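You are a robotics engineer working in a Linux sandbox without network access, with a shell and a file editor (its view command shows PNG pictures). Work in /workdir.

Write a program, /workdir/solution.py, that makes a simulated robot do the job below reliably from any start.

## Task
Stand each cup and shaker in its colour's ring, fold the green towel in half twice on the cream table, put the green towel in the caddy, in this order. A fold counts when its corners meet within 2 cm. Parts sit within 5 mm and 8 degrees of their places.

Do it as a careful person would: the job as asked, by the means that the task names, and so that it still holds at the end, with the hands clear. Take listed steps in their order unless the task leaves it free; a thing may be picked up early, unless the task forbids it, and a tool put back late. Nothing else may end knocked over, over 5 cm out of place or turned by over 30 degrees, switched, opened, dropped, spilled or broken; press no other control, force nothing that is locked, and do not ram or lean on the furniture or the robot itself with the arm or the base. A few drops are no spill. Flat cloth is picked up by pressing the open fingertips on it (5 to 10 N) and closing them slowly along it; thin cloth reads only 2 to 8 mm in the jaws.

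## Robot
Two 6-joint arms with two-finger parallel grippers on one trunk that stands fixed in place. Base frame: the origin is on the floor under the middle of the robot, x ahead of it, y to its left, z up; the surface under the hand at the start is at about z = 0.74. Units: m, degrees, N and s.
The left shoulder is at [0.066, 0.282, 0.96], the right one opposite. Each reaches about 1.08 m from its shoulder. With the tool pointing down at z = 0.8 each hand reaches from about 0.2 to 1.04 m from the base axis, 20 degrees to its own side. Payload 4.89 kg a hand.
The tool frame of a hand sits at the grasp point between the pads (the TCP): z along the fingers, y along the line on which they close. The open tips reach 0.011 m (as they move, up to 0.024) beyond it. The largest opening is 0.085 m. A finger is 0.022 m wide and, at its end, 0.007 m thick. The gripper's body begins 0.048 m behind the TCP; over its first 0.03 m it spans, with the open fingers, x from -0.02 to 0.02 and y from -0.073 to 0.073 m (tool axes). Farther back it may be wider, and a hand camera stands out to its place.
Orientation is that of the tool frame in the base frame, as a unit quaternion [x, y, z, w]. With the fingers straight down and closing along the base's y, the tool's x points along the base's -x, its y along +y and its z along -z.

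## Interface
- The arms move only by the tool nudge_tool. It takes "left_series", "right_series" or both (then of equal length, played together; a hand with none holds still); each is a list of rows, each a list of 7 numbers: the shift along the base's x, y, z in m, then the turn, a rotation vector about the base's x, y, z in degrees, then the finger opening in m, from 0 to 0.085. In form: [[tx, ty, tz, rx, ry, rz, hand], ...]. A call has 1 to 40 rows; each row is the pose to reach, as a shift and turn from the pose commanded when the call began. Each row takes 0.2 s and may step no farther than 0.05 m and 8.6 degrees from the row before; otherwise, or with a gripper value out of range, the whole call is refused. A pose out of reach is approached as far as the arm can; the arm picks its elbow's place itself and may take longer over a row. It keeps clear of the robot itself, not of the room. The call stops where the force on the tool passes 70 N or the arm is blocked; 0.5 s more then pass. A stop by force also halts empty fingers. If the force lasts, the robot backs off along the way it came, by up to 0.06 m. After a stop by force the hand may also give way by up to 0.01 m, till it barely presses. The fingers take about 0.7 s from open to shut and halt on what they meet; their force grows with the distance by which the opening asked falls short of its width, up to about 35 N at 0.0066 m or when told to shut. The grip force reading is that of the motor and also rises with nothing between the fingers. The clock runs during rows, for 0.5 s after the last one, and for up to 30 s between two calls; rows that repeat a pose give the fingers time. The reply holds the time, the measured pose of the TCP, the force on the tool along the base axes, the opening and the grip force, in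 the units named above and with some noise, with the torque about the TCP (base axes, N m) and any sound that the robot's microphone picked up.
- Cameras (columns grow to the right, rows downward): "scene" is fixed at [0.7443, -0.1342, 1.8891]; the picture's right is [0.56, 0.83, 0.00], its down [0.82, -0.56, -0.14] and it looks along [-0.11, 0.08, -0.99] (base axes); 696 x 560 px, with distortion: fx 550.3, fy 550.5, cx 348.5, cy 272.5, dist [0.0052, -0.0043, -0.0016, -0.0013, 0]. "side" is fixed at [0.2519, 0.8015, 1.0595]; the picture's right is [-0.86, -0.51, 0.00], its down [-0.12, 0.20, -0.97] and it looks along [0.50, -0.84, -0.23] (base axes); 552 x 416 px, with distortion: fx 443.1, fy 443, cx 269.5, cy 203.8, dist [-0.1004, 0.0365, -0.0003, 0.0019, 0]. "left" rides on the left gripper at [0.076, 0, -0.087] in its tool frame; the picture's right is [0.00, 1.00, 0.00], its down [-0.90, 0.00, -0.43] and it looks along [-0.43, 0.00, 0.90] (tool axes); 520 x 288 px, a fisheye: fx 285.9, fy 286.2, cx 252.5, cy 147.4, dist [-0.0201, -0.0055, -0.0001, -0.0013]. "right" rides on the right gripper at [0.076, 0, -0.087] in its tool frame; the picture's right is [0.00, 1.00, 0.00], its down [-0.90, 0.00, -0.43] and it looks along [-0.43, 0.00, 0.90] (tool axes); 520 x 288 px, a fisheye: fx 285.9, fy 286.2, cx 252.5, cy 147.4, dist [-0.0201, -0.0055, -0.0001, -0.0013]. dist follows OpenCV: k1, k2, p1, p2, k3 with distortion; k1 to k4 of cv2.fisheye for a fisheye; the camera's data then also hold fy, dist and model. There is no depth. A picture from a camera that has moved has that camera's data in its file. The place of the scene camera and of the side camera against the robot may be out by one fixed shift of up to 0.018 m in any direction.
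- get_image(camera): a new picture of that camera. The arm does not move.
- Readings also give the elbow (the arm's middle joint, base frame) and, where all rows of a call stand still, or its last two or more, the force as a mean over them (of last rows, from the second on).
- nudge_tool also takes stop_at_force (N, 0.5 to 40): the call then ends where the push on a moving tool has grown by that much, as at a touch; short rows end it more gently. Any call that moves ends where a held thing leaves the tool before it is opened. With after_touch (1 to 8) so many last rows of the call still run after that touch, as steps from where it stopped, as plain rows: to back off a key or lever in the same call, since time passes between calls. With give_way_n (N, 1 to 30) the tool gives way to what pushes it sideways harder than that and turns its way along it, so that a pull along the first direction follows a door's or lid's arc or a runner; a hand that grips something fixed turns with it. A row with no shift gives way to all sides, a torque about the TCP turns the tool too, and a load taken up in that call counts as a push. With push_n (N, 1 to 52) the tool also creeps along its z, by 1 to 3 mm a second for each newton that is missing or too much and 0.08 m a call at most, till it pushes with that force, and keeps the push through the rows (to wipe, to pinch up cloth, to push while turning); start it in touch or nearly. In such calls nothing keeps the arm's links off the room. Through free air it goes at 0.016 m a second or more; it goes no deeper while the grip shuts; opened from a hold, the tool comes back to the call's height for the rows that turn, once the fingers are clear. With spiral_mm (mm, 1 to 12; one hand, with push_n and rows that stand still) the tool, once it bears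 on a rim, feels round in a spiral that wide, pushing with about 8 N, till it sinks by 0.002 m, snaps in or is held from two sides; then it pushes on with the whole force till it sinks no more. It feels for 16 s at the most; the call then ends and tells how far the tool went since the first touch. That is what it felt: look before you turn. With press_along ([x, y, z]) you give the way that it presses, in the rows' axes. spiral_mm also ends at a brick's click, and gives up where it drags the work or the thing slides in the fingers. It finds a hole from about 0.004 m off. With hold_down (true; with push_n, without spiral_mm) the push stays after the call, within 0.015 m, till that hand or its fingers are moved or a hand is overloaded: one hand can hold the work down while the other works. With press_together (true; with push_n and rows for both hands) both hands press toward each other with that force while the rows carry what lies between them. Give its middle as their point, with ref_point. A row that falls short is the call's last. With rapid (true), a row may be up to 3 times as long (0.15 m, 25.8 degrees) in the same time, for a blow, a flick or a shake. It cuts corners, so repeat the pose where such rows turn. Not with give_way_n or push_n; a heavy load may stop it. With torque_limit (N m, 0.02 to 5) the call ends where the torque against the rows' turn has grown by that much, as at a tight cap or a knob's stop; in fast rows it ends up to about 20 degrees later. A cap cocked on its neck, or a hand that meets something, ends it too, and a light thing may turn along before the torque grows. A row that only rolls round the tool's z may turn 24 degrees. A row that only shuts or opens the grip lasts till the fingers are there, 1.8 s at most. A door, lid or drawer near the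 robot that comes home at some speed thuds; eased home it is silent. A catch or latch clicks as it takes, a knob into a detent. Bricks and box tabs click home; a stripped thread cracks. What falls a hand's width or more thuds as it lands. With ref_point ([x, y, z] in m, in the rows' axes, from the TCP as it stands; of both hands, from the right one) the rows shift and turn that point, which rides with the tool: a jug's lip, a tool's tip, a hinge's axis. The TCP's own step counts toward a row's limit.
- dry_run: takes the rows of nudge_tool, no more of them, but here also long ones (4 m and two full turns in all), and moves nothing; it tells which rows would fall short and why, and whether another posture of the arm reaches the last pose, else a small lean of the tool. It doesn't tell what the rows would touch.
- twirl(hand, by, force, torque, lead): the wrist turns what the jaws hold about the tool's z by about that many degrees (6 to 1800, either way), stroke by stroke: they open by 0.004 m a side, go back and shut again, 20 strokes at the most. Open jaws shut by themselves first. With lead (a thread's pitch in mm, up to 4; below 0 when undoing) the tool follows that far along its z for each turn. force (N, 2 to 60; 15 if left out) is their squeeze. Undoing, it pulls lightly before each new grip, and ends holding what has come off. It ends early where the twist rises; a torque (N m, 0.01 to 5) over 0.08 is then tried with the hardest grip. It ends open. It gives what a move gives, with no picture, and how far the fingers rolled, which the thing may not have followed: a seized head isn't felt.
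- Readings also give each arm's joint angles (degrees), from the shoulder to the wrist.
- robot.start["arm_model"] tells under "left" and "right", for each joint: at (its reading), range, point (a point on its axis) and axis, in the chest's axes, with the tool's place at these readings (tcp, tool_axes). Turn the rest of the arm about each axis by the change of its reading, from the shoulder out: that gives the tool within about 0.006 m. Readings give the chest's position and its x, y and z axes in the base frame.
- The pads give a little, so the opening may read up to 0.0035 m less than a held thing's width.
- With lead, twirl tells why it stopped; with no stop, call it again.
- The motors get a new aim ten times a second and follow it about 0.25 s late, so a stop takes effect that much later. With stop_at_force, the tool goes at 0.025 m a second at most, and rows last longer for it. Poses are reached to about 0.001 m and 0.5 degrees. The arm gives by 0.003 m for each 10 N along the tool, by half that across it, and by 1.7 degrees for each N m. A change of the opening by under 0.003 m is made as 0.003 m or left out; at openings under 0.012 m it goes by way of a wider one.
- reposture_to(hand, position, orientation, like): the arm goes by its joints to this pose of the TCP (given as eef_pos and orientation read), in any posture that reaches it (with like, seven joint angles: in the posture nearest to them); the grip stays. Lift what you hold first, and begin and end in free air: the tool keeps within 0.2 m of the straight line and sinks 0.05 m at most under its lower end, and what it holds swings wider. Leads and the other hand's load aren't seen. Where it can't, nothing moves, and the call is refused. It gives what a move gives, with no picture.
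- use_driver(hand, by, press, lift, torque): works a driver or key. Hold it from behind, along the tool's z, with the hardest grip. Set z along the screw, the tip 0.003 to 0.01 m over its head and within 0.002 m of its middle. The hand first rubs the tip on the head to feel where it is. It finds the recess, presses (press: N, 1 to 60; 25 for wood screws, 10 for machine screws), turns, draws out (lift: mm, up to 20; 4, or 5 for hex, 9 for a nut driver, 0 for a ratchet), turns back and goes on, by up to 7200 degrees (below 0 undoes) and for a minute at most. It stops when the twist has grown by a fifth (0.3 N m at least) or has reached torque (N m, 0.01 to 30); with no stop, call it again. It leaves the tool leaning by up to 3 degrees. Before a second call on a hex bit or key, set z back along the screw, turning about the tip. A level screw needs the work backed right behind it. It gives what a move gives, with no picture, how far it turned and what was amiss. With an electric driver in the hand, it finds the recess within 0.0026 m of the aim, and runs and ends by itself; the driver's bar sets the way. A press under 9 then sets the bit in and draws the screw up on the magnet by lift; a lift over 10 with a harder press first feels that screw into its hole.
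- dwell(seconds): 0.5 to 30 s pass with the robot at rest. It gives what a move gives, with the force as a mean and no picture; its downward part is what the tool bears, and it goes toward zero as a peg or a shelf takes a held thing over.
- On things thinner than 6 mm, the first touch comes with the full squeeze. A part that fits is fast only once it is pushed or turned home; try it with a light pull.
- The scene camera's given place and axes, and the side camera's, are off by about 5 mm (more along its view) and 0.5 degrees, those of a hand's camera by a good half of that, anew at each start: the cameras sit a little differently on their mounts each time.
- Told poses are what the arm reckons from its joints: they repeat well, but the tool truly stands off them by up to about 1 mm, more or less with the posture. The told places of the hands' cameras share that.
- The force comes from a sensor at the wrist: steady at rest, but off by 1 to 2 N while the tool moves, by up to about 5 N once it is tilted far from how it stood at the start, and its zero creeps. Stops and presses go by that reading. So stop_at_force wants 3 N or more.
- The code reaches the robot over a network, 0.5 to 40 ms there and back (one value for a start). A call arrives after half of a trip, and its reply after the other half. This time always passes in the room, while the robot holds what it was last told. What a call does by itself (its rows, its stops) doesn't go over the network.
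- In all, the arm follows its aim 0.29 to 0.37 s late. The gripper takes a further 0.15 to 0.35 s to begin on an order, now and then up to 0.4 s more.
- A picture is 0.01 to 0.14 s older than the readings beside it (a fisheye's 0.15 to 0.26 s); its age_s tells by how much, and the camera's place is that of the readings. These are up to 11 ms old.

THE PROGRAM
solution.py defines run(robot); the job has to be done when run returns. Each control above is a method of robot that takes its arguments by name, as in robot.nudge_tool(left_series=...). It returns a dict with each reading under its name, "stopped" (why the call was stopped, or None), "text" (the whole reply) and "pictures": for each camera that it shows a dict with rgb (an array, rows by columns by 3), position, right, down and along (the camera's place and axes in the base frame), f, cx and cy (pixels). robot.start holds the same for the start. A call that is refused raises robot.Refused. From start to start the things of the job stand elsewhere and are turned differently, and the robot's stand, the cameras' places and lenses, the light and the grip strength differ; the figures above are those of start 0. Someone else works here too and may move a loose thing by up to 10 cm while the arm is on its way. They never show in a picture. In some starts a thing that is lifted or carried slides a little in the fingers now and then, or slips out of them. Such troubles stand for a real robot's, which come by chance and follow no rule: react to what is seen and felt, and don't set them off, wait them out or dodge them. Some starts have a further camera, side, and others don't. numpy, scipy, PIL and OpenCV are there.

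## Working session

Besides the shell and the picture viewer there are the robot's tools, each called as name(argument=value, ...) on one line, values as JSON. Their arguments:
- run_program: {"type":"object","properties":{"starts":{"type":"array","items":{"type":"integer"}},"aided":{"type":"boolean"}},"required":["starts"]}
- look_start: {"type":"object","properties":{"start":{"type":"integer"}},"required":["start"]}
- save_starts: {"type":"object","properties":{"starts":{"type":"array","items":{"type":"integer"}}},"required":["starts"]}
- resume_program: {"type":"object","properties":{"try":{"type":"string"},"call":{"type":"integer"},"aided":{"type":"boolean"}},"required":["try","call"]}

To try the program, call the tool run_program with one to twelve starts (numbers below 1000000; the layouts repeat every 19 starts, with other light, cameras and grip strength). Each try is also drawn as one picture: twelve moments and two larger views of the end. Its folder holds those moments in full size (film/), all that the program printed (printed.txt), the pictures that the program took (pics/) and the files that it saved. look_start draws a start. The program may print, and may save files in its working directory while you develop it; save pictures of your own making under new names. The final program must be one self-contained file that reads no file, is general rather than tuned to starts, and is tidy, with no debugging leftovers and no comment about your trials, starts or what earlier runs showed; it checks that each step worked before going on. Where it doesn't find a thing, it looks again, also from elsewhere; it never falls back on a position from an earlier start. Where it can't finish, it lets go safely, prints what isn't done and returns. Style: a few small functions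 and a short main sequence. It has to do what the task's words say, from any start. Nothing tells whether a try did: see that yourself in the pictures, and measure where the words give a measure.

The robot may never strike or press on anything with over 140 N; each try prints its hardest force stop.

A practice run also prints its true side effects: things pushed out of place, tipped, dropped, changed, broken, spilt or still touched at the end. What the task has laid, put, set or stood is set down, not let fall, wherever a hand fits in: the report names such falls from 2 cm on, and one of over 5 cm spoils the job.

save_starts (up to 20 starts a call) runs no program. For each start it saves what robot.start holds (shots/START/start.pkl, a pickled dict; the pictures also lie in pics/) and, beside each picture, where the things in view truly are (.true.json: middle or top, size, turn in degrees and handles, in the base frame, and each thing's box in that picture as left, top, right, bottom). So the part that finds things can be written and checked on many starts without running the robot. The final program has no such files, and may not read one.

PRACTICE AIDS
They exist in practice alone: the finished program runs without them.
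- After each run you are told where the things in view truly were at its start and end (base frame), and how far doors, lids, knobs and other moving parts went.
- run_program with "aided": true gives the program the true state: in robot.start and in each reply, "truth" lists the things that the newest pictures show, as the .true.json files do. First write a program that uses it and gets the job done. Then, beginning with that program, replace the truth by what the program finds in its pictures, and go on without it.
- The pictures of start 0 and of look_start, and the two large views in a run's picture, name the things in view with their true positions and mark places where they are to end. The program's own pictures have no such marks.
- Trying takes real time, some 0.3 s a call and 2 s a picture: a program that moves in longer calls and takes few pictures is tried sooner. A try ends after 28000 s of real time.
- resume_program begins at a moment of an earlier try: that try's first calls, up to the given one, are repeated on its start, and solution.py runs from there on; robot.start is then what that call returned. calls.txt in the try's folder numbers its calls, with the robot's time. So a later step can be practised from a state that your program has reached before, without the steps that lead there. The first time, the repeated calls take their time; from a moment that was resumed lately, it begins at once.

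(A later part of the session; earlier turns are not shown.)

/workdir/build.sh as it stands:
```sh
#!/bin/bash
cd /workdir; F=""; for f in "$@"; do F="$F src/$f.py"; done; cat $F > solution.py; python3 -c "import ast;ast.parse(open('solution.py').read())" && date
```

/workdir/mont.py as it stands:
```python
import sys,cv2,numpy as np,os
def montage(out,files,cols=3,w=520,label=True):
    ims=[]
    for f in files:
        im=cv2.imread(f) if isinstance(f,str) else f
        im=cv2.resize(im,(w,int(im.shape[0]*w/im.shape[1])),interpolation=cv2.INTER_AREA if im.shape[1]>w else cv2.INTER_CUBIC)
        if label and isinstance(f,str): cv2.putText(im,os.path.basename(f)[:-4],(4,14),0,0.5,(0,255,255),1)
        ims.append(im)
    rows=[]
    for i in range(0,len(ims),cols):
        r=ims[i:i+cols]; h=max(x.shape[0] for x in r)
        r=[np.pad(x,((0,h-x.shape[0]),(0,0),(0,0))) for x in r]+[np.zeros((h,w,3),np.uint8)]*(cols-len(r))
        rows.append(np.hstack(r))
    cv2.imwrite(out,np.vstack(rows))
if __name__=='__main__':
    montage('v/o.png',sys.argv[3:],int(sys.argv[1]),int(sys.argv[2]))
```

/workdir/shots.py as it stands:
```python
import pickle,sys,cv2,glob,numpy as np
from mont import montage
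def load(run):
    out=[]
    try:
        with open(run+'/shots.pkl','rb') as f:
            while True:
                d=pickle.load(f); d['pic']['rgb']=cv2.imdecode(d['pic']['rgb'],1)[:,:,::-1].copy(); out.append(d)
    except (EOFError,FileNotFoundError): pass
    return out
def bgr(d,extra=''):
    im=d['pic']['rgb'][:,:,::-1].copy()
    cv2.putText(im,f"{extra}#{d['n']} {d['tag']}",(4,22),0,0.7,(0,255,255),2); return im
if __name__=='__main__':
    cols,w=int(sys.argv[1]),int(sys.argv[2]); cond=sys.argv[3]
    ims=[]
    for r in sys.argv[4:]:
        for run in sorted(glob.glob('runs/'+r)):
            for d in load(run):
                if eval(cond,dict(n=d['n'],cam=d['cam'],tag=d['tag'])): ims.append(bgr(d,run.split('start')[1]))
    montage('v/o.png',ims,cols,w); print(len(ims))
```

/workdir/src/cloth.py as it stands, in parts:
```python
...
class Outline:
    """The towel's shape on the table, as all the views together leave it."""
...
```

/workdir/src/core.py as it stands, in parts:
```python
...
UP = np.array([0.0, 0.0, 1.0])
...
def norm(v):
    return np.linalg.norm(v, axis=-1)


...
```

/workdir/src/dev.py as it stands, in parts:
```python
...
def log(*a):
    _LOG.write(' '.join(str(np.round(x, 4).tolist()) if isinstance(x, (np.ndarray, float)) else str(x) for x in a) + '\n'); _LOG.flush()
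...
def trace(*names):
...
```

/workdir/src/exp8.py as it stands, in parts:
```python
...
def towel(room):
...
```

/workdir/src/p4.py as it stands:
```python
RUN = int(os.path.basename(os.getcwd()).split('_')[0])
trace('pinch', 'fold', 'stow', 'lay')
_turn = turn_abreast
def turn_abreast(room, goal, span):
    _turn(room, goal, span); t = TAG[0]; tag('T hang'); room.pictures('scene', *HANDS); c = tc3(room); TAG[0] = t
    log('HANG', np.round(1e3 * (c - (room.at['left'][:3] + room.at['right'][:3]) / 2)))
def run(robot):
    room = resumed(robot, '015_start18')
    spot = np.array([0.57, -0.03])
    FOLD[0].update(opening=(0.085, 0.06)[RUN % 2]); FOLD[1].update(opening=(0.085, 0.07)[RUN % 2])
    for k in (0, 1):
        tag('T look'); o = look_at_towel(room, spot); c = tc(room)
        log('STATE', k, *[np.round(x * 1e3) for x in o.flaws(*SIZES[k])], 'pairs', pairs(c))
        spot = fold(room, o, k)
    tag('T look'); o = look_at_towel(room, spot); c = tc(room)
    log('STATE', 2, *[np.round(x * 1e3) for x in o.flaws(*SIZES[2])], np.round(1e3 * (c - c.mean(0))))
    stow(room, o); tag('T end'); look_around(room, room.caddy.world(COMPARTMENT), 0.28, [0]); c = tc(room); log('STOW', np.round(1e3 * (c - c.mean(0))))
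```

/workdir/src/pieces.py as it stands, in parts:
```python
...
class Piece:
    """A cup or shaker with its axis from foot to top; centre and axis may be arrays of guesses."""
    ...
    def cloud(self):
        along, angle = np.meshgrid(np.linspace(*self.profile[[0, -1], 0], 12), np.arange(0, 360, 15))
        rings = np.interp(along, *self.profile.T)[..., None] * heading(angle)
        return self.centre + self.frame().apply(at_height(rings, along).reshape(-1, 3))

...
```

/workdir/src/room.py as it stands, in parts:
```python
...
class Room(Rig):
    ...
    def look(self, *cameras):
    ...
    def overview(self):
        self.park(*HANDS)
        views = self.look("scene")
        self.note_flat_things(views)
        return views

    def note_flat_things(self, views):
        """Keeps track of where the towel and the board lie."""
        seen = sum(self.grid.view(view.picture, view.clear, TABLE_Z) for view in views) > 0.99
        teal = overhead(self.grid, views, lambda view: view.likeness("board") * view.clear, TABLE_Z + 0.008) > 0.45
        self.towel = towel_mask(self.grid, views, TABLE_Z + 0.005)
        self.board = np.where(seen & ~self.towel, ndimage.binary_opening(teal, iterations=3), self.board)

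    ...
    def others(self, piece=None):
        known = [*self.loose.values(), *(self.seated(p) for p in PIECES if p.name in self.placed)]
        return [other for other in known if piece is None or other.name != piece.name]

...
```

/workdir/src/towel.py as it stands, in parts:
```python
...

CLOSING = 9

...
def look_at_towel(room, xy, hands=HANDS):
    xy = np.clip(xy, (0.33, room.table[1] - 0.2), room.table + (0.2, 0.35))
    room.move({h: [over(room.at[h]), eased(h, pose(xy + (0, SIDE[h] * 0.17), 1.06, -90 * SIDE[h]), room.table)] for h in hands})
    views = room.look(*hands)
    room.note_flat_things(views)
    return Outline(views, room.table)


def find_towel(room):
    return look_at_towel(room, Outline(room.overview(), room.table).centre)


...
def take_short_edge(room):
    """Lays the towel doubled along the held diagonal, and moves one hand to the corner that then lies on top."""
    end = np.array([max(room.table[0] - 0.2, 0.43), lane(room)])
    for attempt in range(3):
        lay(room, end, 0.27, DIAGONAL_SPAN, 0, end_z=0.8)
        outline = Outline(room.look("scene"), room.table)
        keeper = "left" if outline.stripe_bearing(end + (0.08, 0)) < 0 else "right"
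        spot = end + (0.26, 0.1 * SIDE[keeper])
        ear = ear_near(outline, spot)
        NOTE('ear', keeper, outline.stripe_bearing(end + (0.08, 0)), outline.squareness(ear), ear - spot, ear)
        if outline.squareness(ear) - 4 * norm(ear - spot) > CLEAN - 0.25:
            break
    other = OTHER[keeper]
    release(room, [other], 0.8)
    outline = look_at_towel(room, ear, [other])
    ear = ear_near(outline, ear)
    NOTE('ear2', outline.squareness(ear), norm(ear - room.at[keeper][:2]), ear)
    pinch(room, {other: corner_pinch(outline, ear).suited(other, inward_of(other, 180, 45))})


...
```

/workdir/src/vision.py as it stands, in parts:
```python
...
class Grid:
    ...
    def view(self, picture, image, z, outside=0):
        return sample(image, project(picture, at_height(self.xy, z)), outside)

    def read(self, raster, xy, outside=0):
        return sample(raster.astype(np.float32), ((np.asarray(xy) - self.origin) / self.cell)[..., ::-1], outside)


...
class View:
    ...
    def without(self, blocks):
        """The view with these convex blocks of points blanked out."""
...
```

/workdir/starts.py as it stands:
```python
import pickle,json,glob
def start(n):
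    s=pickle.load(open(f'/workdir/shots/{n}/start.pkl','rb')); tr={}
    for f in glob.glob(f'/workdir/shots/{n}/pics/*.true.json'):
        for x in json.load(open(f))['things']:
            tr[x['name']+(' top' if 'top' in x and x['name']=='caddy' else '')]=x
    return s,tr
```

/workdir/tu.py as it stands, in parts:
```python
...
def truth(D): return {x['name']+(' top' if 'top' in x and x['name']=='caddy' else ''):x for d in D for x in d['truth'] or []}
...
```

resume_program(try="016_start18", call=113, aided=true)

```text
start 18: the program crashed; ended at 210 s after 11 calls; force stops 0; side effects: picnic towel is still touched; picture: runs/019_start18/film.png
truly, at the start (base frame, m): red picnic cup middle [0.792, 0.348, 0.783], turned -86.0 degrees; yellow picnic cup middle [0.622, 0.336, 0.783], turned -86.0 degrees; blue picnic cup middle [0.877, 0.354, 0.783], turned -86.0 degrees; orange picnic cup middle [0.714, 0.37, 0.783], turned 17.0 degrees; salt shaker middle [0.885, 0.179, 0.756], turned 6.0 degrees; pepper shaker middle [0.853, 0.285, 0.784], turned -85.0 degrees; herb shaker middle [0.603, 0.238, 0.784], turned -141.0 degrees; spice shaker middle [0.775, 0.257, 0.784], turned 176.0 degrees; green towel middle [0.729, -0.004, 0.762], its own corners [[0.798, 0.04, 0.766], [0.796, -0.101, 0.743], [0.74, -0.066, 0.791], [0.713, 0.144, 0.741]], 23% lying open; cream table top [0.639, -0.089, 0.74], turned 90.0 degrees; caddy top [0.642, -0.479, 0.746], turned -90.0 degrees; cup board middle [0.753, 0.305, 0.744], turned -86.0 degrees; caddy middle [0.704, -0.479, 0.758], turned -90.0 degrees; green outlet valve middle [0.689, 0.615, 0.757], turned -90.0 degrees; chrome valve cover middle [0.759, 0.615, 0.759], turned -90.0 degrees
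truly, at the end (base frame, m): red picnic cup middle [0.792, 0.348, 0.783], turned -86.0 degrees; yellow picnic cup middle [0.622, 0.336, 0.783], turned -86.0 degrees; blue picnic cup middle [0.877, 0.354, 0.783], turned -86.0 degrees; orange picnic cup middle [0.714, 0.37, 0.783], turned 17.0 degrees; salt shaker middle [0.885, 0.179, 0.756], turned 6.0 degrees; pepper shaker middle [0.853, 0.285, 0.784], turned -85.0 degrees; herb shaker middle [0.603, 0.238, 0.784], turned -141.0 degrees; spice shaker middle [0.775, 0.257, 0.784], turned 176.0 degrees; green towel middle [0.575, -0.024, 0.743], its own corners [[0.726, 0.19, 0.758], [0.748, -0.236, 0.741], [0.412, -0.246, 0.741], [0.405, 0.187, 0.742]], 92% lying open; cream table top [0.639, -0.089, 0.74], turned 90.0 degrees; caddy top [0.642, -0.479, 0.746], turned -90.0 degrees; cup board middle [0.753, 0.305, 0.744], turned -86.0 degrees
Traceback (most recent call last):
  File "solution.py", line 1696, in run
    spot = fold(room, o, k)
  File "solution.py", line 1651, in g
    r = f(*a, **k)
  File "solution.py", line 1575, in fold
    lay(room, centre - (depth / 2 - 0.02) * heading(how["trail"]), hang, norm(left - right) - how["slack"], how["trail"], lean=how["lean"])
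    ~~~^^^^^^^^^^^^^^^^^^^^^^^^^^^^^^^^^^^^^^^^^^^^^^^^^^^^^^^^^^^^^^^^^^^^^^^^^^^^^^^^^^^^^^^^^^^^^^^^^^^^^^^^^^^^^^^^^^^^^^^^^^^^^^^^^^^^
  File "solution.py", line 1651, in g
    r = f(*a, **k)
  File "solution.py", line 1407, in lay
    lift(room, points[0][1] - 0.1)
    ~~~~^^^^^^^^^^^^^^^^^^^^^^^^^^
  File "solution.py", line 1681, in lift
    def lift(room, hands=HANDS, by=0.08): room.move({h: [raised(room.at[h], by)] for h in hands})
                                                                                          ^^^^^
TypeError: 'numpy.float64' object is not iterable
```

```bash
cd /workdir; cut -c1-220 runs/019_start18/log.txt
```

```text
== T look
#1 nudge t=188.1 real=2   | l [0.5707, 0.1402, 1.06] F[0.6, -0.2, -0.4] w0.0847 | r [0.5702, -0.1999, 1.0603] F[-0.1, -0.2, 0.1] w0.0851
#2 dwell t=189.1 real=4 {'seconds': 0.5}  | l [0.5708, 0.1403, 1.0599] F[0.6, -0.2, -0.4] w0.0847 | r [0.5703, -0.1999, 1.0603] F[-0.1, -0.3, 0.3] w0.0851
#3 pic left T look [[0.728, 0.205, 0.756], [0.748, -0.265, 0.741], [0.413, -0.275, 0.741], [0.403, 0.2, 0.741]] 1.0
#4 pic right T look [[0.728, 0.205, 0.756], [0.748, -0.265, 0.741], [0.413, -0.275, 0.741], [0.403, 0.2, 0.741]] 1.0
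STATE 0 [3.0, 2.0, 1.0, 9.0] [4.0, 1.0, -1.0, 6.0] pairs [-20.0, 470.0, -10.0, 475.0]
== T look/fold   0 
== T look/fold/pinch  {left: , right: } 
#5 nudge t=193.8 real=13   | l [0.7197, -0.0162, 0.8991] F[-0.7, 0.2, 0.0] w0.0598 | r [0.4282, -0.025, 0.8994] F[-0.2, -0.1, 0.4] w0.0605
#6 nudge t=195.4 real=15   | l [0.721, -0.0164, 0.7995] F[-0.2, -0.3, -0.2] w0.0598 | r [0.4297, -0.0256, 0.7991] F[-0.2, -0.4, 0.8] w0.0605
#7 nudge t=198.1 real=22 {'stop_at_force': 5} stopped in row 9 (left hand): the force on the tool changed by as much as was asked; the c | l [0.7211, -0.0168, 0.7609] F[-0.4, 0.2, 1.3] w0.0598 | r [0.4296, -0.0241, 0.760
#8 nudge t=198.9 real=27   | l [0.7211, -0.0168, 0.7606] F[-0.7, 0.3, 3.7] w0.0598 | r [0.4296, -0.0239, 0.7601] F[-1.2, -0.7, 6.8] w0.0605
#9 nudge t=199.7 real=31   | l [0.7212, -0.0169, 0.7605] F[-1.4, 1.0, 6.0] w0.0605 | r [0.4296, -0.0239, 0.7601] F[-1.2, -0.8, 6.6] w0.0605
#10 nudge t=208.1 real=74   | l [0.721, -0.0168, 0.7659] F[-1.9, -1.2, 6.5] w0.0024 | r [0.4297, -0.0248, 0.7654] F[0.9, -1.7, 7.9] w0.0038
#11 nudge t=209.5 real=82   | l [0.7203, -0.0163, 0.7778] F[-0.3, -0.2, -0.5] w0.0024 | r [0.4296, -0.0249, 0.7777] F[0.1, -0.1, 0.0] w0.0024
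NOTE caught 0 0.0024 0.0024
== T look/fold/lay  [0.492, -0.066] 0.206 0.291 0 {lean: 45}
!! lay TypeError 'numpy.float64' object is not iterable
!! fold TypeError 'numpy.float64' object is not iterable
```

```bash
cd /workdir; sed -i 's/^def lift(room, hands/def up(room, hands/' src/res.py; sed -i 's/^CLOSING = 9/CLOSING = 5/' src/towel.py
python3 - <<'E'
s=open('/workdir/src/towel.py').read()
s=s.replace('''    views = room.look(*hands)
    room.note_flat_things(views)
    return Outline(views, room.table)
''','''    return outline_in(room, room.look(*hands))


def outline_in(room, views):
    room.note_flat_things(views)
    shakers = [piece.cloud() for piece in room.others() if piece.colour == "green"]
    return Outline([view.without(shakers) for view in views], room.table)
''').replace("Outline(room.overview(), room.table).centre","outline_in(room, room.overview()).centre").replace('Outline(room.look("scene"), room.table)','outline_in(room, room.look("scene"))')
open('/workdir/src/towel.py','w').write(s)
E
cat > src/tr.py <<'E'
trace('pinch', 'find_towel', 'pinch_a_tip', 'take_tail', 'take_diagonal', 'take_short_edge', 'lay_flat', 'fold', 'stow')
_outline_in = outline_in
def outline_in(room, views):
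    t = room.robot.truth.get('herb shaker')
    if t and not room.placed:
        c = np.array(t['middle']); P = [Piece('green', 'cup', c + d, UP) for d in (0.004 * UP, -0.004 * UP)] if c[2] > 0.775 else [Piece('green', 'cup', c, a) for a in np.eye(3)[:2]]
        views = [v.without([p.cloud() * (1, 1, 1) for p in P]) for v in views]
    return _outline_in(room, views)
E
sed -i "s/^trace('pinch', 'fold', 'stow', 'lay')/trace('lay')/" src/p4.py; python3 -c "
from starts import start
print(start(3)[1]['herb shaker'])"
./build.sh core vision pieces caddy move plan room handle cloth towel dev res tr p4
```

```text
{'name': 'herb shaker', 'centre': [0.592, 0.115, 0.756], 'size': [0.032, 0.032, 0.072], 'yaw': 0.0, 'tilt': 90, 'foot_top_z': [0.737, 0.775], 'box': [183, 77, 246, 105]}
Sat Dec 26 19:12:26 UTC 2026
```

resume_program(try="016_start18", call=113, aided=true)

```text
start 18: the program crashed; ended at 189 s after 4 calls; force stops 0; side effects: none; picture: runs/020_start18/film.png
truly, at the start (base frame, m): red picnic cup middle [0.792, 0.348, 0.783], turned -86.0 degrees; yellow picnic cup middle [0.622, 0.336, 0.783], turned -86.0 degrees; blue picnic cup middle [0.877, 0.354, 0.783], turned -86.0 degrees; orange picnic cup middle [0.714, 0.37, 0.783], turned 17.0 degrees; salt shaker middle [0.885, 0.179, 0.756], turned 6.0 degrees; pepper shaker middle [0.853, 0.285, 0.784], turned -85.0 degrees; herb shaker middle [0.603, 0.238, 0.784], turned -141.0 degrees; spice shaker middle [0.775, 0.257, 0.784], turned 176.0 degrees; green towel middle [0.729, -0.004, 0.762], its own corners [[0.798, 0.04, 0.766], [0.796, -0.101, 0.743], [0.74, -0.066, 0.791], [0.713, 0.144, 0.741]], 23% lying open; cream table top [0.639, -0.089, 0.74], turned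 90.0 degrees; caddy top [0.642, -0.479, 0.746], turned -90.0 degrees; cup board middle [0.753, 0.305, 0.744], turned -86.0 degrees; caddy middle [0.704, -0.479, 0.758], turned -90.0 degrees; green outlet valve middle [0.689, 0.615, 0.757], turned -90.0 degrees; chrome valve cover middle [0.759, 0.615, 0.759], turned -90.0 degrees
truly, at the end (base frame, m): red picnic cup middle [0.792, 0.348, 0.783], turned -86.0 degrees; yellow picnic cup middle [0.622, 0.336, 0.783], turned -86.0 degrees; blue picnic cup middle [0.877, 0.354, 0.783], turned -86.0 degrees; orange picnic cup middle [0.714, 0.37, 0.783], turned 17.0 degrees; salt shaker middle [0.885, 0.179, 0.756], turned 6.0 degrees; pepper shaker middle [0.853, 0.285, 0.784], turned -85.0 degrees; herb shaker middle [0.603, 0.238, 0.784], turned -141.0 degrees; spice shaker middle [0.775, 0.257, 0.784], turned 176.0 degrees; green towel middle [0.575, -0.032, 0.741], its own corners [[0.728, 0.205, 0.756], [0.748, -0.265, 0.741], [0.413, -0.275, 0.741], [0.403, 0.2, 0.741]], 100% lying open; cream table top [0.639, -0.089, 0.74], turned 90.0 degrees; caddy top [0.642, -0.479, 0.746], turned -90.0 degrees; cup board middle [0.753, 0.305, 0.744], turned -86.0 degrees; caddy middle [0.704, -0.479, 0.758], turned -90.0 degrees
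Traceback (most recent call last):
  File "solution.py", line 1706, in run
    tag('T look'); o = look_at_towel(room, spot); c = tc(room)
                       ~~~~~~~~~~~~~^^^^^^^^^^^^
  File "solution.py", line 1437, in look_at_towel
    return outline_in(room, room.look(*hands))
  File "solution.py", line 1692, in outline_in
    c = np.array(t['middle']); P = [Piece('green', 'cup', c + d, UP) for d in (0.004 * UP, -0.004 * UP)] if c[2] > 0.775 else [Piece('green', 'cup', c, a) for a in np.eye(3)[:2]]
                 ~^^^^^^^^^^
KeyError: 'middle'
```

```bash
cd /workdir; cut -c1-200 runs/020_start18/log.txt | grep -v "^==\|dwell\|pic right"
```

```text
#1 nudge t=188.1 real=2   | l [0.5707, 0.1402, 1.06] F[0.6, -0.2, -0.4] w0.0847 | r [0.5702, -0.1999, 1.0603] F[-0.1, -0.2, 0.1] w0.0851
#3 pic left T look [[0.728, 0.205, 0.756], [0.748, -0.265, 0.741], [0.413, -0.275, 0.741], [0.403, 0.2, 0.741]] 1.0
```

```bash
cd /workdir; sed -i "s/t\['middle'\]/t['centre']/" src/tr.py; ./build.sh core vision pieces caddy move plan room handle cloth towel dev res tr p4
```

```text
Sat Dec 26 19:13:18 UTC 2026
```

resume_program(try="016_start18", call=113, aided=true)

```text
start 18: the program ran to its end; ended at 310 s after 63 calls; force stops 0; side effects: none; picture: runs/021_start18/film.png
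truly, at the start (base frame, m): red picnic cup middle [0.792, 0.348, 0.783], turned -86.0 degrees; yellow picnic cup middle [0.622, 0.336, 0.783], turned -86.0 degrees; blue picnic cup middle [0.877, 0.354, 0.783], turned -86.0 degrees; orange picnic cup middle [0.714, 0.37, 0.783], turned 17.0 degrees; salt shaker middle [0.885, 0.179, 0.756], turned 6.0 degrees; pepper shaker middle [0.853, 0.285, 0.784], turned -85.0 degrees; herb shaker middle [0.603, 0.238, 0.784], turned -141.0 degrees; spice shaker middle [0.775, 0.257, 0.784], turned 176.0 degrees; green towel middle [0.729, -0.004, 0.762], its own corners [[0.798, 0.04, 0.766], [0.796, -0.101, 0.743], [0.74, -0.066, 0.791], [0.713, 0.144, 0.741]], 23% lying open; cream table top [0.639, -0.089, 0.74], turned 90.0 degrees; caddy top [0.642, -0.479, 0.746], turned -90.0 degrees; cup board middle [0.753, 0.305, 0.744], turned -86.0 degrees; caddy middle [0.704, -0.479, 0.758], turned -90.0 degrees; green outlet valve middle [0.689, 0.615, 0.757], turned -90.0 degrees; chrome valve cover middle [0.759, 0.615, 0.759], turned -90.0 degrees
truly, at the end (base frame, m): red picnic cup middle [0.792, 0.348, 0.783], turned -86.0 degrees; yellow picnic cup middle [0.622, 0.336, 0.783], turned -86.0 degrees; blue picnic cup middle [0.877, 0.354, 0.783], turned -86.0 degrees; orange picnic cup middle [0.714, 0.37, 0.783], turned 17.0 degrees; salt shaker middle [0.885, 0.179, 0.756], turned 6.0 degrees; pepper shaker middle [0.853, 0.285, 0.784], turned -85.0 degrees; herb shaker middle [0.603, 0.238, 0.784], turned -141.0 degrees; spice shaker middle [0.775, 0.257, 0.784], turned 176.0 degrees; green towel middle [0.632, -0.512, 0.754], its own corners [[0.505, -0.437, 0.773], [0.61, -0.378, 0.749], [0.605, -0.377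, 0.747], [0.531, -0.424, 0.769]], 29% lying open; cream table top [0.639, -0.089, 0.74], turned 90.0 degrees; caddy top [0.642, -0.479, 0.746], turned -90.0 degrees; caddy middle [0.704, -0.479, 0.758], turned -90.0 degrees; cup board middle [0.753, 0.305, 0.744], turned -86.0 degrees; green outlet valve middle [0.689, 0.615, 0.757], turned -90.0 degrees
```

```bash
cd /workdir; cut -c1-200 runs/021_start18/log.txt | grep -v "^==\|dwell\|pic right"
```

```text
#1 nudge t=188.1 real=2   | l [0.5707, 0.1402, 1.06] F[0.6, -0.2, -0.4] w0.0847 | r [0.5702, -0.1999, 1.0603] F[-0.1, -0.2, 0.1] w0.0851
#3 pic left T look [[0.728, 0.205, 0.756], [0.748, -0.265, 0.741], [0.413, -0.275, 0.741], [0.403, 0.2, 0.741]] 1.0
STATE 0 [3.0, 2.0, 1.0, 9.0] [4.0, 1.0, -2.0, 6.0] pairs [-20.0, 470.0, -10.0, 475.0]
#5 nudge t=193.6 real=9   | l [0.7204, -0.0293, 0.8992] F[-0.9, 0.8, 0.3] w0.0598 | r [0.4291, -0.0382, 0.8988] F[-0.3, -0.6, 0.5] w0.0605
#6 nudge t=195.2 real=11   | l [0.7209, -0.0292, 0.7992] F[-0.1, 0.1, -0.2] w0.0598 | r [0.4294, -0.0377, 0.7987] F[-0.2, -0.2, 0.6] w0.0605
#7 nudge t=197.8 real=15 {'stop_at_force': 5} stopped in row 8 (right hand): the force on the tool changed by as much as was asked; the  | l [0.7208, -0.0293, 0.7611] F[-0.2, 0.8, 0.8] w0.0598 | r [0.
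#8 nudge t=198.6 real=19   | l [0.7209, -0.0294, 0.7607] F[-0.9, 1.2, 4.2] w0.0598 | r [0.4294, -0.0376, 0.7601] F[-1.2, -1.0, 7.3] w0.0609
#9 nudge t=199.4 real=23   | l [0.7208, -0.0293, 0.7607] F[0.1, 0.0, 5.2] w0.0605 | r [0.4294, -0.0376, 0.7601] F[-1.3, -0.8, 7.6] w0.0609
#10 nudge t=207.2 real=51   | l [0.7206, -0.0298, 0.766] F[-0.3, -0.7, 4.5] w0.0032 | r [0.43, -0.038, 0.7667] F[0.6, -2.0, 9.2] w0.0063
#11 nudge t=208.6 real=55   | l [0.7206, -0.0295, 0.7776] F[-0.2, -0.6, -0.1] w0.0028 | r [0.4297, -0.038, 0.7782] F[-0.2, 0.1, 0.0] w0.0024
NOTE caught 0 0.0028 0.0024
#12 nudge t=209.8 real=61   | l [0.7207, -0.0293, 0.9001] F[-0.4, 0.0, -1.4] w0.0028 | r [0.4289, -0.0383, 0.8996] F[0.1, 0.5, -0.1] w0.0024
#13 nudge t=213.7 real=73   | l [0.7963, 0.0798, 1.0007] F[-0.5, 0.7, -0.5] w0.0028 | r [0.797, -0.2111, 0.9995] F[-0.5, 0.0, -0.2] w0.0024
#15 pic scene T hang [[0.77, 0.105, 0.767], [0.8, 0.087, 0.755], [0.788, -0.243, 0.768], [0.758, -0.211, 0.742]] 0.1
#16 pic left T hang [[0.771, 0.106, 0.766], [0.8, 0.087, 0.755], [0.79, -0.243, 0.768], [0.758, -0.211, 0.742]] 0.1
HANG [[-25.0, 172.0, -234.0], [3.0, 153.0, -245.0], [-5.0, -177.0, -232.0], [-39.0, -145.0, -258.0]]
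#18 nudge t=216.3 real=83   | l [0.7963, 0.0798, 1.0005] F[-0.4, 0.4, -0.5] w0.0028 | r [0.7969, -0.2113, 0.9996] F[-0.5, -0.6, -0.2] w0.0024
#19 nudge t=220.5 real=104   | l [0.4919, 0.0797, 0.7746] F[0.3, 0.8, 2.8] w0.0028 | r [0.4916, -0.2124, 0.7761] F[1.8, -0.4, 1.3] w0.0024
#20 nudge t=221.7 real=108   | l [0.4918, 0.0798, 0.7746] F[0.0, 0.9, 2.8] w0.0199 | r [0.4915, -0.2122, 0.7753] F[2.2, -0.2, 1.2] w0.0203
#21 nudge t=224.1 real=113   | l [0.4569, 0.0796, 0.9048] F[-0.6, -0.4, -0.6] w0.0199 | r [0.4566, -0.2124, 0.9055] F[0.1, 0.0, 0.0] w0.0203
=> fold [0.59, -0.066]
#22 nudge t=230.5 real=119   | l [0.5718, 0.1007, 1.038] F[-1.0, 0.3, -0.5] w0.0759 | r [0.5721, -0.2325, 1.0385] F[-0.4, 0.1, -0.2] w0.0773
#23 nudge t=231.9 real=122   | l [0.5906, 0.104, 1.0593] F[-0.8, 0.3, -0.1] w0.0833 | r [0.5906, -0.2365, 1.0597] F[-0.8, -0.3, 0.1] w0.0851
#25 pic left T look [[0.717, 0.112, 0.741], [0.729, 0.087, 0.741], [0.711, -0.247, 0.741], [0.696, -0.184, 0.741]] 0.53
STATE 1 [5.0, 2.0, 31.0, 9.0] [8.0, 12.0, 36.0, -13.0] pairs [-12.0, 25.0, -15.0, 63.0]
#27 nudge t=237.7 real=131   | l [0.6951, -0.0644, 0.901] F[-0.2, 0.3, 0.9] w0.0700 | r [0.5328, -0.0673, 0.897] F[0.2, 0.0, 0.2] w0.0703
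#28 nudge t=239.3 real=133   | l [0.6987, -0.0685, 0.7961] F[-0.3, 0.5, -0.1] w0.0700 | r [0.5345, -0.0686, 0.7966] F[0.3, -0.1, 0.6] w0.0703
#29 nudge t=242.1 real=139 {'stop_at_force': 5} stopped in row 9 (left hand): the force on the tool changed by as much as was asked; the c | l [0.699, -0.0686, 0.759] F[-0.1, 0.1, 1.9] w0.0703 | r [0.
#30 nudge t=242.9 real=142   | l [0.699, -0.0687, 0.7587] F[-0.4, 0.4, 4.0] w0.0703 | r [0.5334, -0.0682, 0.758] F[-0.7, -0.2, 4.2] w0.0703
#31 nudge t=243.7 real=146   | l [0.6991, -0.0687, 0.7585] F[-0.8, 0.8, 6.1] w0.0703 | r [0.5335, -0.068, 0.7577] F[-1.4, -0.6, 7.6] w0.0707
#32 nudge t=250.2 real=176   | l [0.6994, -0.0686, 0.7667] F[-1.2, 0.0, 6.3] w0.0115 | r [0.5338, -0.0693, 0.7657] F[0.7, -1.6, 7.0] w0.0035
#33 nudge t=251.0 real=181   | l [0.699, -0.0683, 0.7783] F[-0.3, 0.2, -0.7] w0.0115 | r [0.5337, -0.0691, 0.7778] F[-0.1, 0.1, -0.2] w0.0035
NOTE caught 1 0.0115 0.0035
#34 nudge t=252.7 real=188   | l [0.699, -0.0682, 0.8232] F[-0.2, 0.6, -0.6] w0.0115 | r [0.5343, -0.0694, 0.8231] F[0.0, 0.0, -0.2] w0.0035
#35 nudge t=256.5 real=206   | l [0.3548, 0.0167, 0.9225] F[0.6, 0.2, 0.0] w0.0115 | r [0.3557, -0.1481, 0.9232] F[0.2, 0.1, -0.2] w0.0035
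#37 pic scene T hang [[0.342, -0.008, 0.741], [0.34, 0.034, 0.761], [0.382, 0.022, 0.749], [0.387, -0.042, 0.741]] 0.12
#38 pic left T hang [[0.342, -0.008, 0.741], [0.341, 0.034, 0.761], [0.381, 0.022, 0.749], [0.387, -0.042, 0.741]] 0.12
HANG [[-13.0, 58.0, -182.0], [-14.0, 100.0, -162.0], [26.0, 88.0, -174.0], [32.0, 24.0, -182.0]]
#40 nudge t=259.1 real=222   | l [0.355, 0.0167, 0.9227] F[0.0, -0.2, -0.7] w0.0115 | r [0.3556, -0.148, 0.9233] F[-0.1, 0.1, 0.1] w0.0035
#41 nudge t=263.1 real=244   | l [0.5813, 0.0161, 0.7753] F[2.0, -0.6, -2.5] w0.0115 | r [0.5809, -0.1487, 0.7752] F[-0.5, 1.2, 0.1] w0.0035
#42 nudge t=264.4 real=249   | l [0.5813, 0.0161, 0.7753] F[2.1, -0.6, -2.2] w0.0196 | r [0.5809, -0.1487, 0.7752] F[-0.4, 1.1, -0.3] w0.0203
#43 nudge t=266.6 real=254   | l [0.6175, 0.0171, 0.905] F[0.3, 0.7, -0.5] w0.0196 | r [0.616, -0.1485, 0.9053] F[-0.5, 0.0, -0.1] w0.0203
=> fold [0.52, -0.066]
#44 nudge t=272.4 real=260   | l [0.5333, 0.0922, 1.0387] F[-0.4, 0.0, -0.6] w0.0766 | r [0.533, -0.2235, 1.0382] F[0.2, 0.0, -0.1] w0.0766
#45 nudge t=273.8 real=263   | l [0.5201, 0.1043, 1.0605] F[-0.6, 0.1, -1.3] w0.0833 | r [0.5199, -0.2359, 1.0601] F[0.0, 0.0, -0.8] w0.0851
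#47 pic left T look [[0.339, -0.044, 0.741], [0.431, 0.039, 0.741], [0.432, 0.027, 0.741], [0.418, -0.047, 0.741]] 0.33
STATE 2 [14.0, 12.0, 3.0, 86.0] [-48.0, 55.0, 50.0, 107.0] [[-66.0, -38.0], [26.0, 45.0], [27.0, 33.0], [13.0, -41.0]]
#49 nudge t=280.8 real=271   | r [0.5787, -0.1679, 0.8983] F[-0.5, 0.0, 1.0] w0.0605
#50 nudge t=282.4 real=272   | r [0.5793, -0.1686, 0.7996] F[-0.1, -0.3, 0.3] w0.0605
#51 nudge t=285.1 real=279 {'stop_at_force': 5} stopped in row 9 (right hand): the force on the tool changed by as much as was asked; the  | r [0.5799, -0.1681, 0.7607] F[-0.4, 0.2, 2.1] w0.0605
#52 nudge t=286.0 real=281   | r [0.5801, -0.168, 0.7604] F[-0.7, 0.5, 4.4] w0.0605
#53 nudge t=286.8 real=283   | r [0.5801, -0.1679, 0.7602] F[-1.3, -0.5, 7.5] w0.0609
#54 nudge t=290.4 real=297   | r [0.5798, -0.1679, 0.7656] F[-1.0, 1.4, 7.7] w0.0046
#55 nudge t=291.2 real=301   | r [0.5797, -0.1677, 0.7771] F[-0.3, -0.1, -0.4] w0.0046
#56 nudge t=293.6 real=314   | r [0.4839, -0.2894, 0.8404] F[-0.2, 0.0, 0.1] w0.0046
#57 nudge t=298.4 real=340   | r [0.6947, -0.5916, 0.7857] F[1.8, 0.8, -0.2] w0.0046
#58 nudge t=299.6 real=346   | r [0.6946, -0.5916, 0.7852] F[1.6, 0.8, -0.9] w0.0203
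#59 nudge t=301.0 real=354   | r [0.6949, -0.5667, 0.9042] F[0.8, 0.1, -1.4] w0.0203
#60 nudge t=305.4 real=358   | l [0.4205, 0.3842, 1.0007] F[-0.5, 0.2, -0.3] w0.0833
#61 nudge t=309.0 real=363   | r [0.5887, -0.4863, 1.0453] F[-0.1, -0.1, 0.2] w0.0847
STOW [[-58.0, -33.0], [47.0, 26.0], [42.0, 27.0], [-32.0, -20.0]]
```

```bash
cd /workdir; python3 shots.py 3 620 "cam!='scene' and 10<n<50" '021*'; ls runs/021_start18/film
```

```text
8
00_186s.png
01_198s.png
02_209s.png
03_215s.png
04_230s.png
05_243s.png
06_257s.png
07_258s.png
08_272s.png
09_287s.png
10_305s.png
11_310s.png
```

View /workdir/v/o.png

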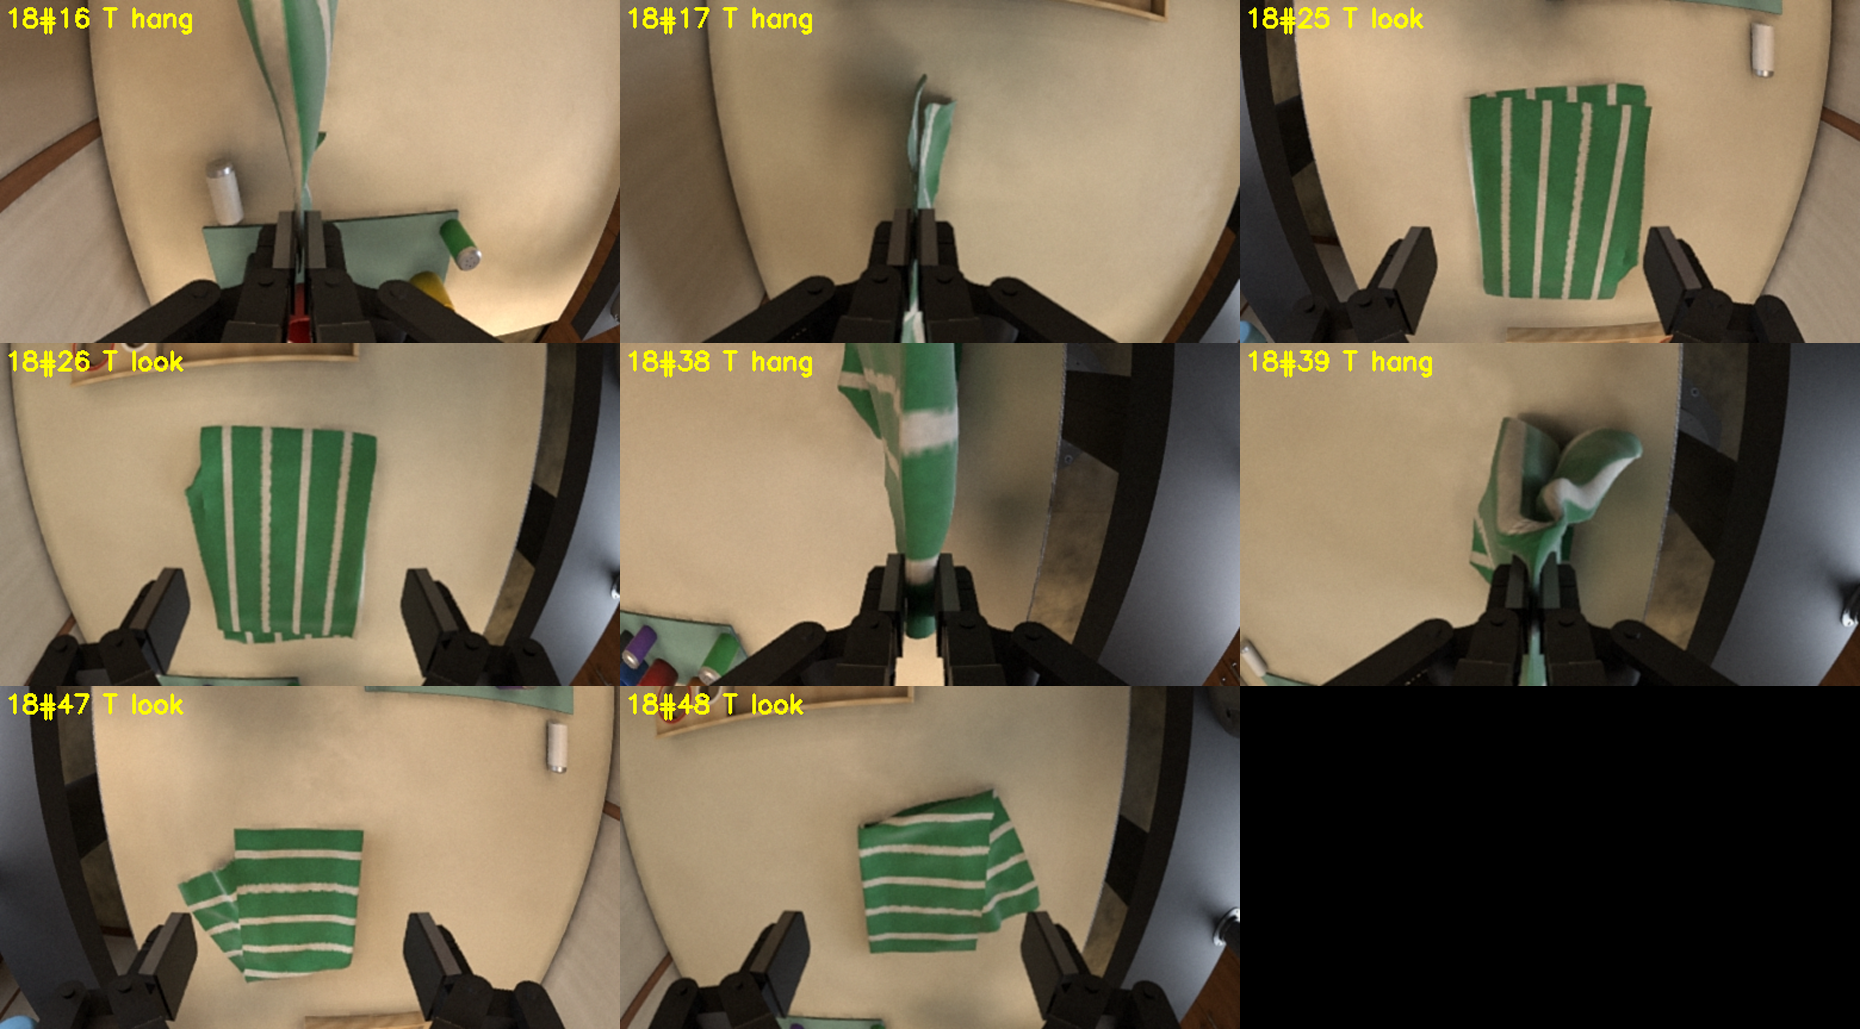

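```bash
cd /workdir; cat > t_rel.py <<'E'
import re,glob,numpy as np
rows=[]
for run in sorted(glob.glob('runs/015*')):
    L=open(run+'/log.txt').read().split('\n')
    for i,l in enumerate(L):
        if 'pic left T held' in l:
            held=np.array(eval(re.search(r'\[\[.*\]\]',l).group(0)))
            p=next(x for x in L[i::-1] if '| l' in x); tcp=[np.array(eval(m)) for m in re.findall(r'\| [lr] (\[.*?\])',p)]
            j=next((j for j in range(i+2,len(L)) if 'SAMPLE' in L[j] or 'MISHAP' in L[j]),None)
            if j is None or 'MISHAP' in L[j]: continue
            S=eval(L[j][7:].replace('np.float64','')); after=np.array(eval(re.search(r'\[\[.*\]\]',next(x for x in L[j::-1] if '[[' in x)).group(0)))
            if max(S['off'])>14: continue
            for h,t in enumerate(tcp):
                k=np.argmin(np.linalg.norm(held-t,axis=1)); f=np.array([1 if S['way']==0 else -1,1-2*h,1])
                rows.append((S['way'],S['lean'],S['finish'],S['style'],k,S['widths'][h],np.round((held[k]-t)*f*1e3).astype(int).tolist(),np.round((after[k]-t+(0,0,t[2]-0.741))*f*1e3).astype(int).tolist()))
for r in sorted(rows,key=lambda r:r[:3]): print(*r)
E
python3 t_rel.py
```

```text
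0.0 0 high (0.015, 0.05, 3.5) 3 2.0 [12, 11, -11] [32, 11, 17]
0.0 0 high (0.015, 0.05, 3.5) 2 2.0 [10, 10, -25] [25, 7, 0]
0.0 0 high (0.011, 0.036, 7) 0 8.0 [-3, 2, -22] [22, 3, 22]
0.0 0 high (0.011, 0.036, 7) 1 3.0 [4, 6, -43] [29, 12, 0]
0.0 0 high (0.015, 0.05, 3.5) 3 2.0 [7, 6, -11] [22, 21, 1]
0.0 0 high (0.015, 0.05, 3.5) 2 4.0 [14, 16, -1] [20, 26, 4]
0.0 0 plain (0.015, 0.05, 7) 0 3.0 [3, 2, 2] [20, 4, 20]
0.0 0 plain (0.015, 0.05, 7) 1 2.0 [4, -1, -33] [10, 7, 0]
0.0 50 dbf (0.015, 0.05, 7) 0 3.0 [-6, 13, -25] [15, 10, 1]
0.0 50 dbf (0.015, 0.05, 7) 1 3.0 [-6, 5, -13] [-7, -2, 19]
0.0 50 dbf (0.015, 0.05, 3.5) 0 2.0 [8, 8, -3] [10, 15, 14]
0.0 50 dbf (0.015, 0.05, 3.5) 1 2.0 [-7, 2, -12] [7, -3, 14]
0.0 50 high (0.011, 0.036, 7) 0 2.0 [-10, 8, -20] [7, 19, 10]
0.0 50 high (0.011, 0.036, 7) 1 2.0 [-20, 5, -33] [25, 2, 3]
0.0 50 out (0.015, 0.05, 3.5) 0 3.0 [-10, 10, -22] [9, 11, 0]
0.0 50 out (0.015, 0.05, 3.5) 1 2.0 [-2, 15, -21] [-13, 22, 4]
0.0 50 plain (0.011, 0.036, 7) 0 2.0 [-2, 7, -13] [3, 14, 7]
0.0 50 plain (0.011, 0.036, 7) 1 3.0 [-3, 3, -10] [-14, 16, 14]
180.0 0 dbf (0.015, 0.05, 3.5) 3 2.0 [10, 11, -26] [17, 14, 0]
180.0 0 dbf (0.015, 0.05, 3.5) 2 2.0 [1, 0, -9] [0, 0, 14]
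180.0 0 dbf (0.015, 0.05, 7) 3 2.0 [3, 3, -24] [6, 10, 0]
180.0 0 dbf (0.015, 0.05, 7) 2 2.0 [0, -1, -9] [1, 4, 15]
180.0 0 high (0.011, 0.036, 7) 0 2.0 [0, 1, -11] [7, 18, 12]
180.0 0 high (0.011, 0.036, 7) 1 1.0 [15, -12, -39] [8, -7, 0]
180.0 0 out (0.015, 0.05, 7) 3 2.0 [6, 5, -19] [17, 1, 3]
180.0 0 out (0.015, 0.05, 7) 2 3.0 [8, 9, -9] [18, 9, 10]
180.0 0 plain (0.015, 0.05, 3.5) 3 2.0 [10, 11, -18] [22, 4, 2]
180.0 0 plain (0.015, 0.05, 3.5) 2 11.0 [3, 9, -15] [12, 8, 5]
180.0 0 plain (0.015, 0.05, 3.5) 3 3.0 [9, 9, -25] [11, 8, 0]
180.0 0 plain (0.015, 0.05, 3.5) 2 2.0 [9, 8, -25] [15, 7, 8]
180.0 0 plain (0.007, 0.036, 7) 3 2.0 [-1, -6, -34] [3, 3, 0]
180.0 0 plain (0.007, 0.036, 7) 2 2.0 [3, 2, -13] [3, 7, 12]
180.0 0 plain (0.011, 0.036, 7) 3 2.0 [17, -5, -33] [23, 6, 0]
180.0 0 plain (0.011, 0.036, 7) 2 2.0 [7, 6, -16] [2, 9, 10]
180.0 0 plain (0.007, 0.036, 7) 3 2.0 [9, 8, -14] [16, 18, 2]
180.0 0 plain (0.007, 0.036, 7) 2 2.0 [-2, -3, -7] [3, 4, 19]
```

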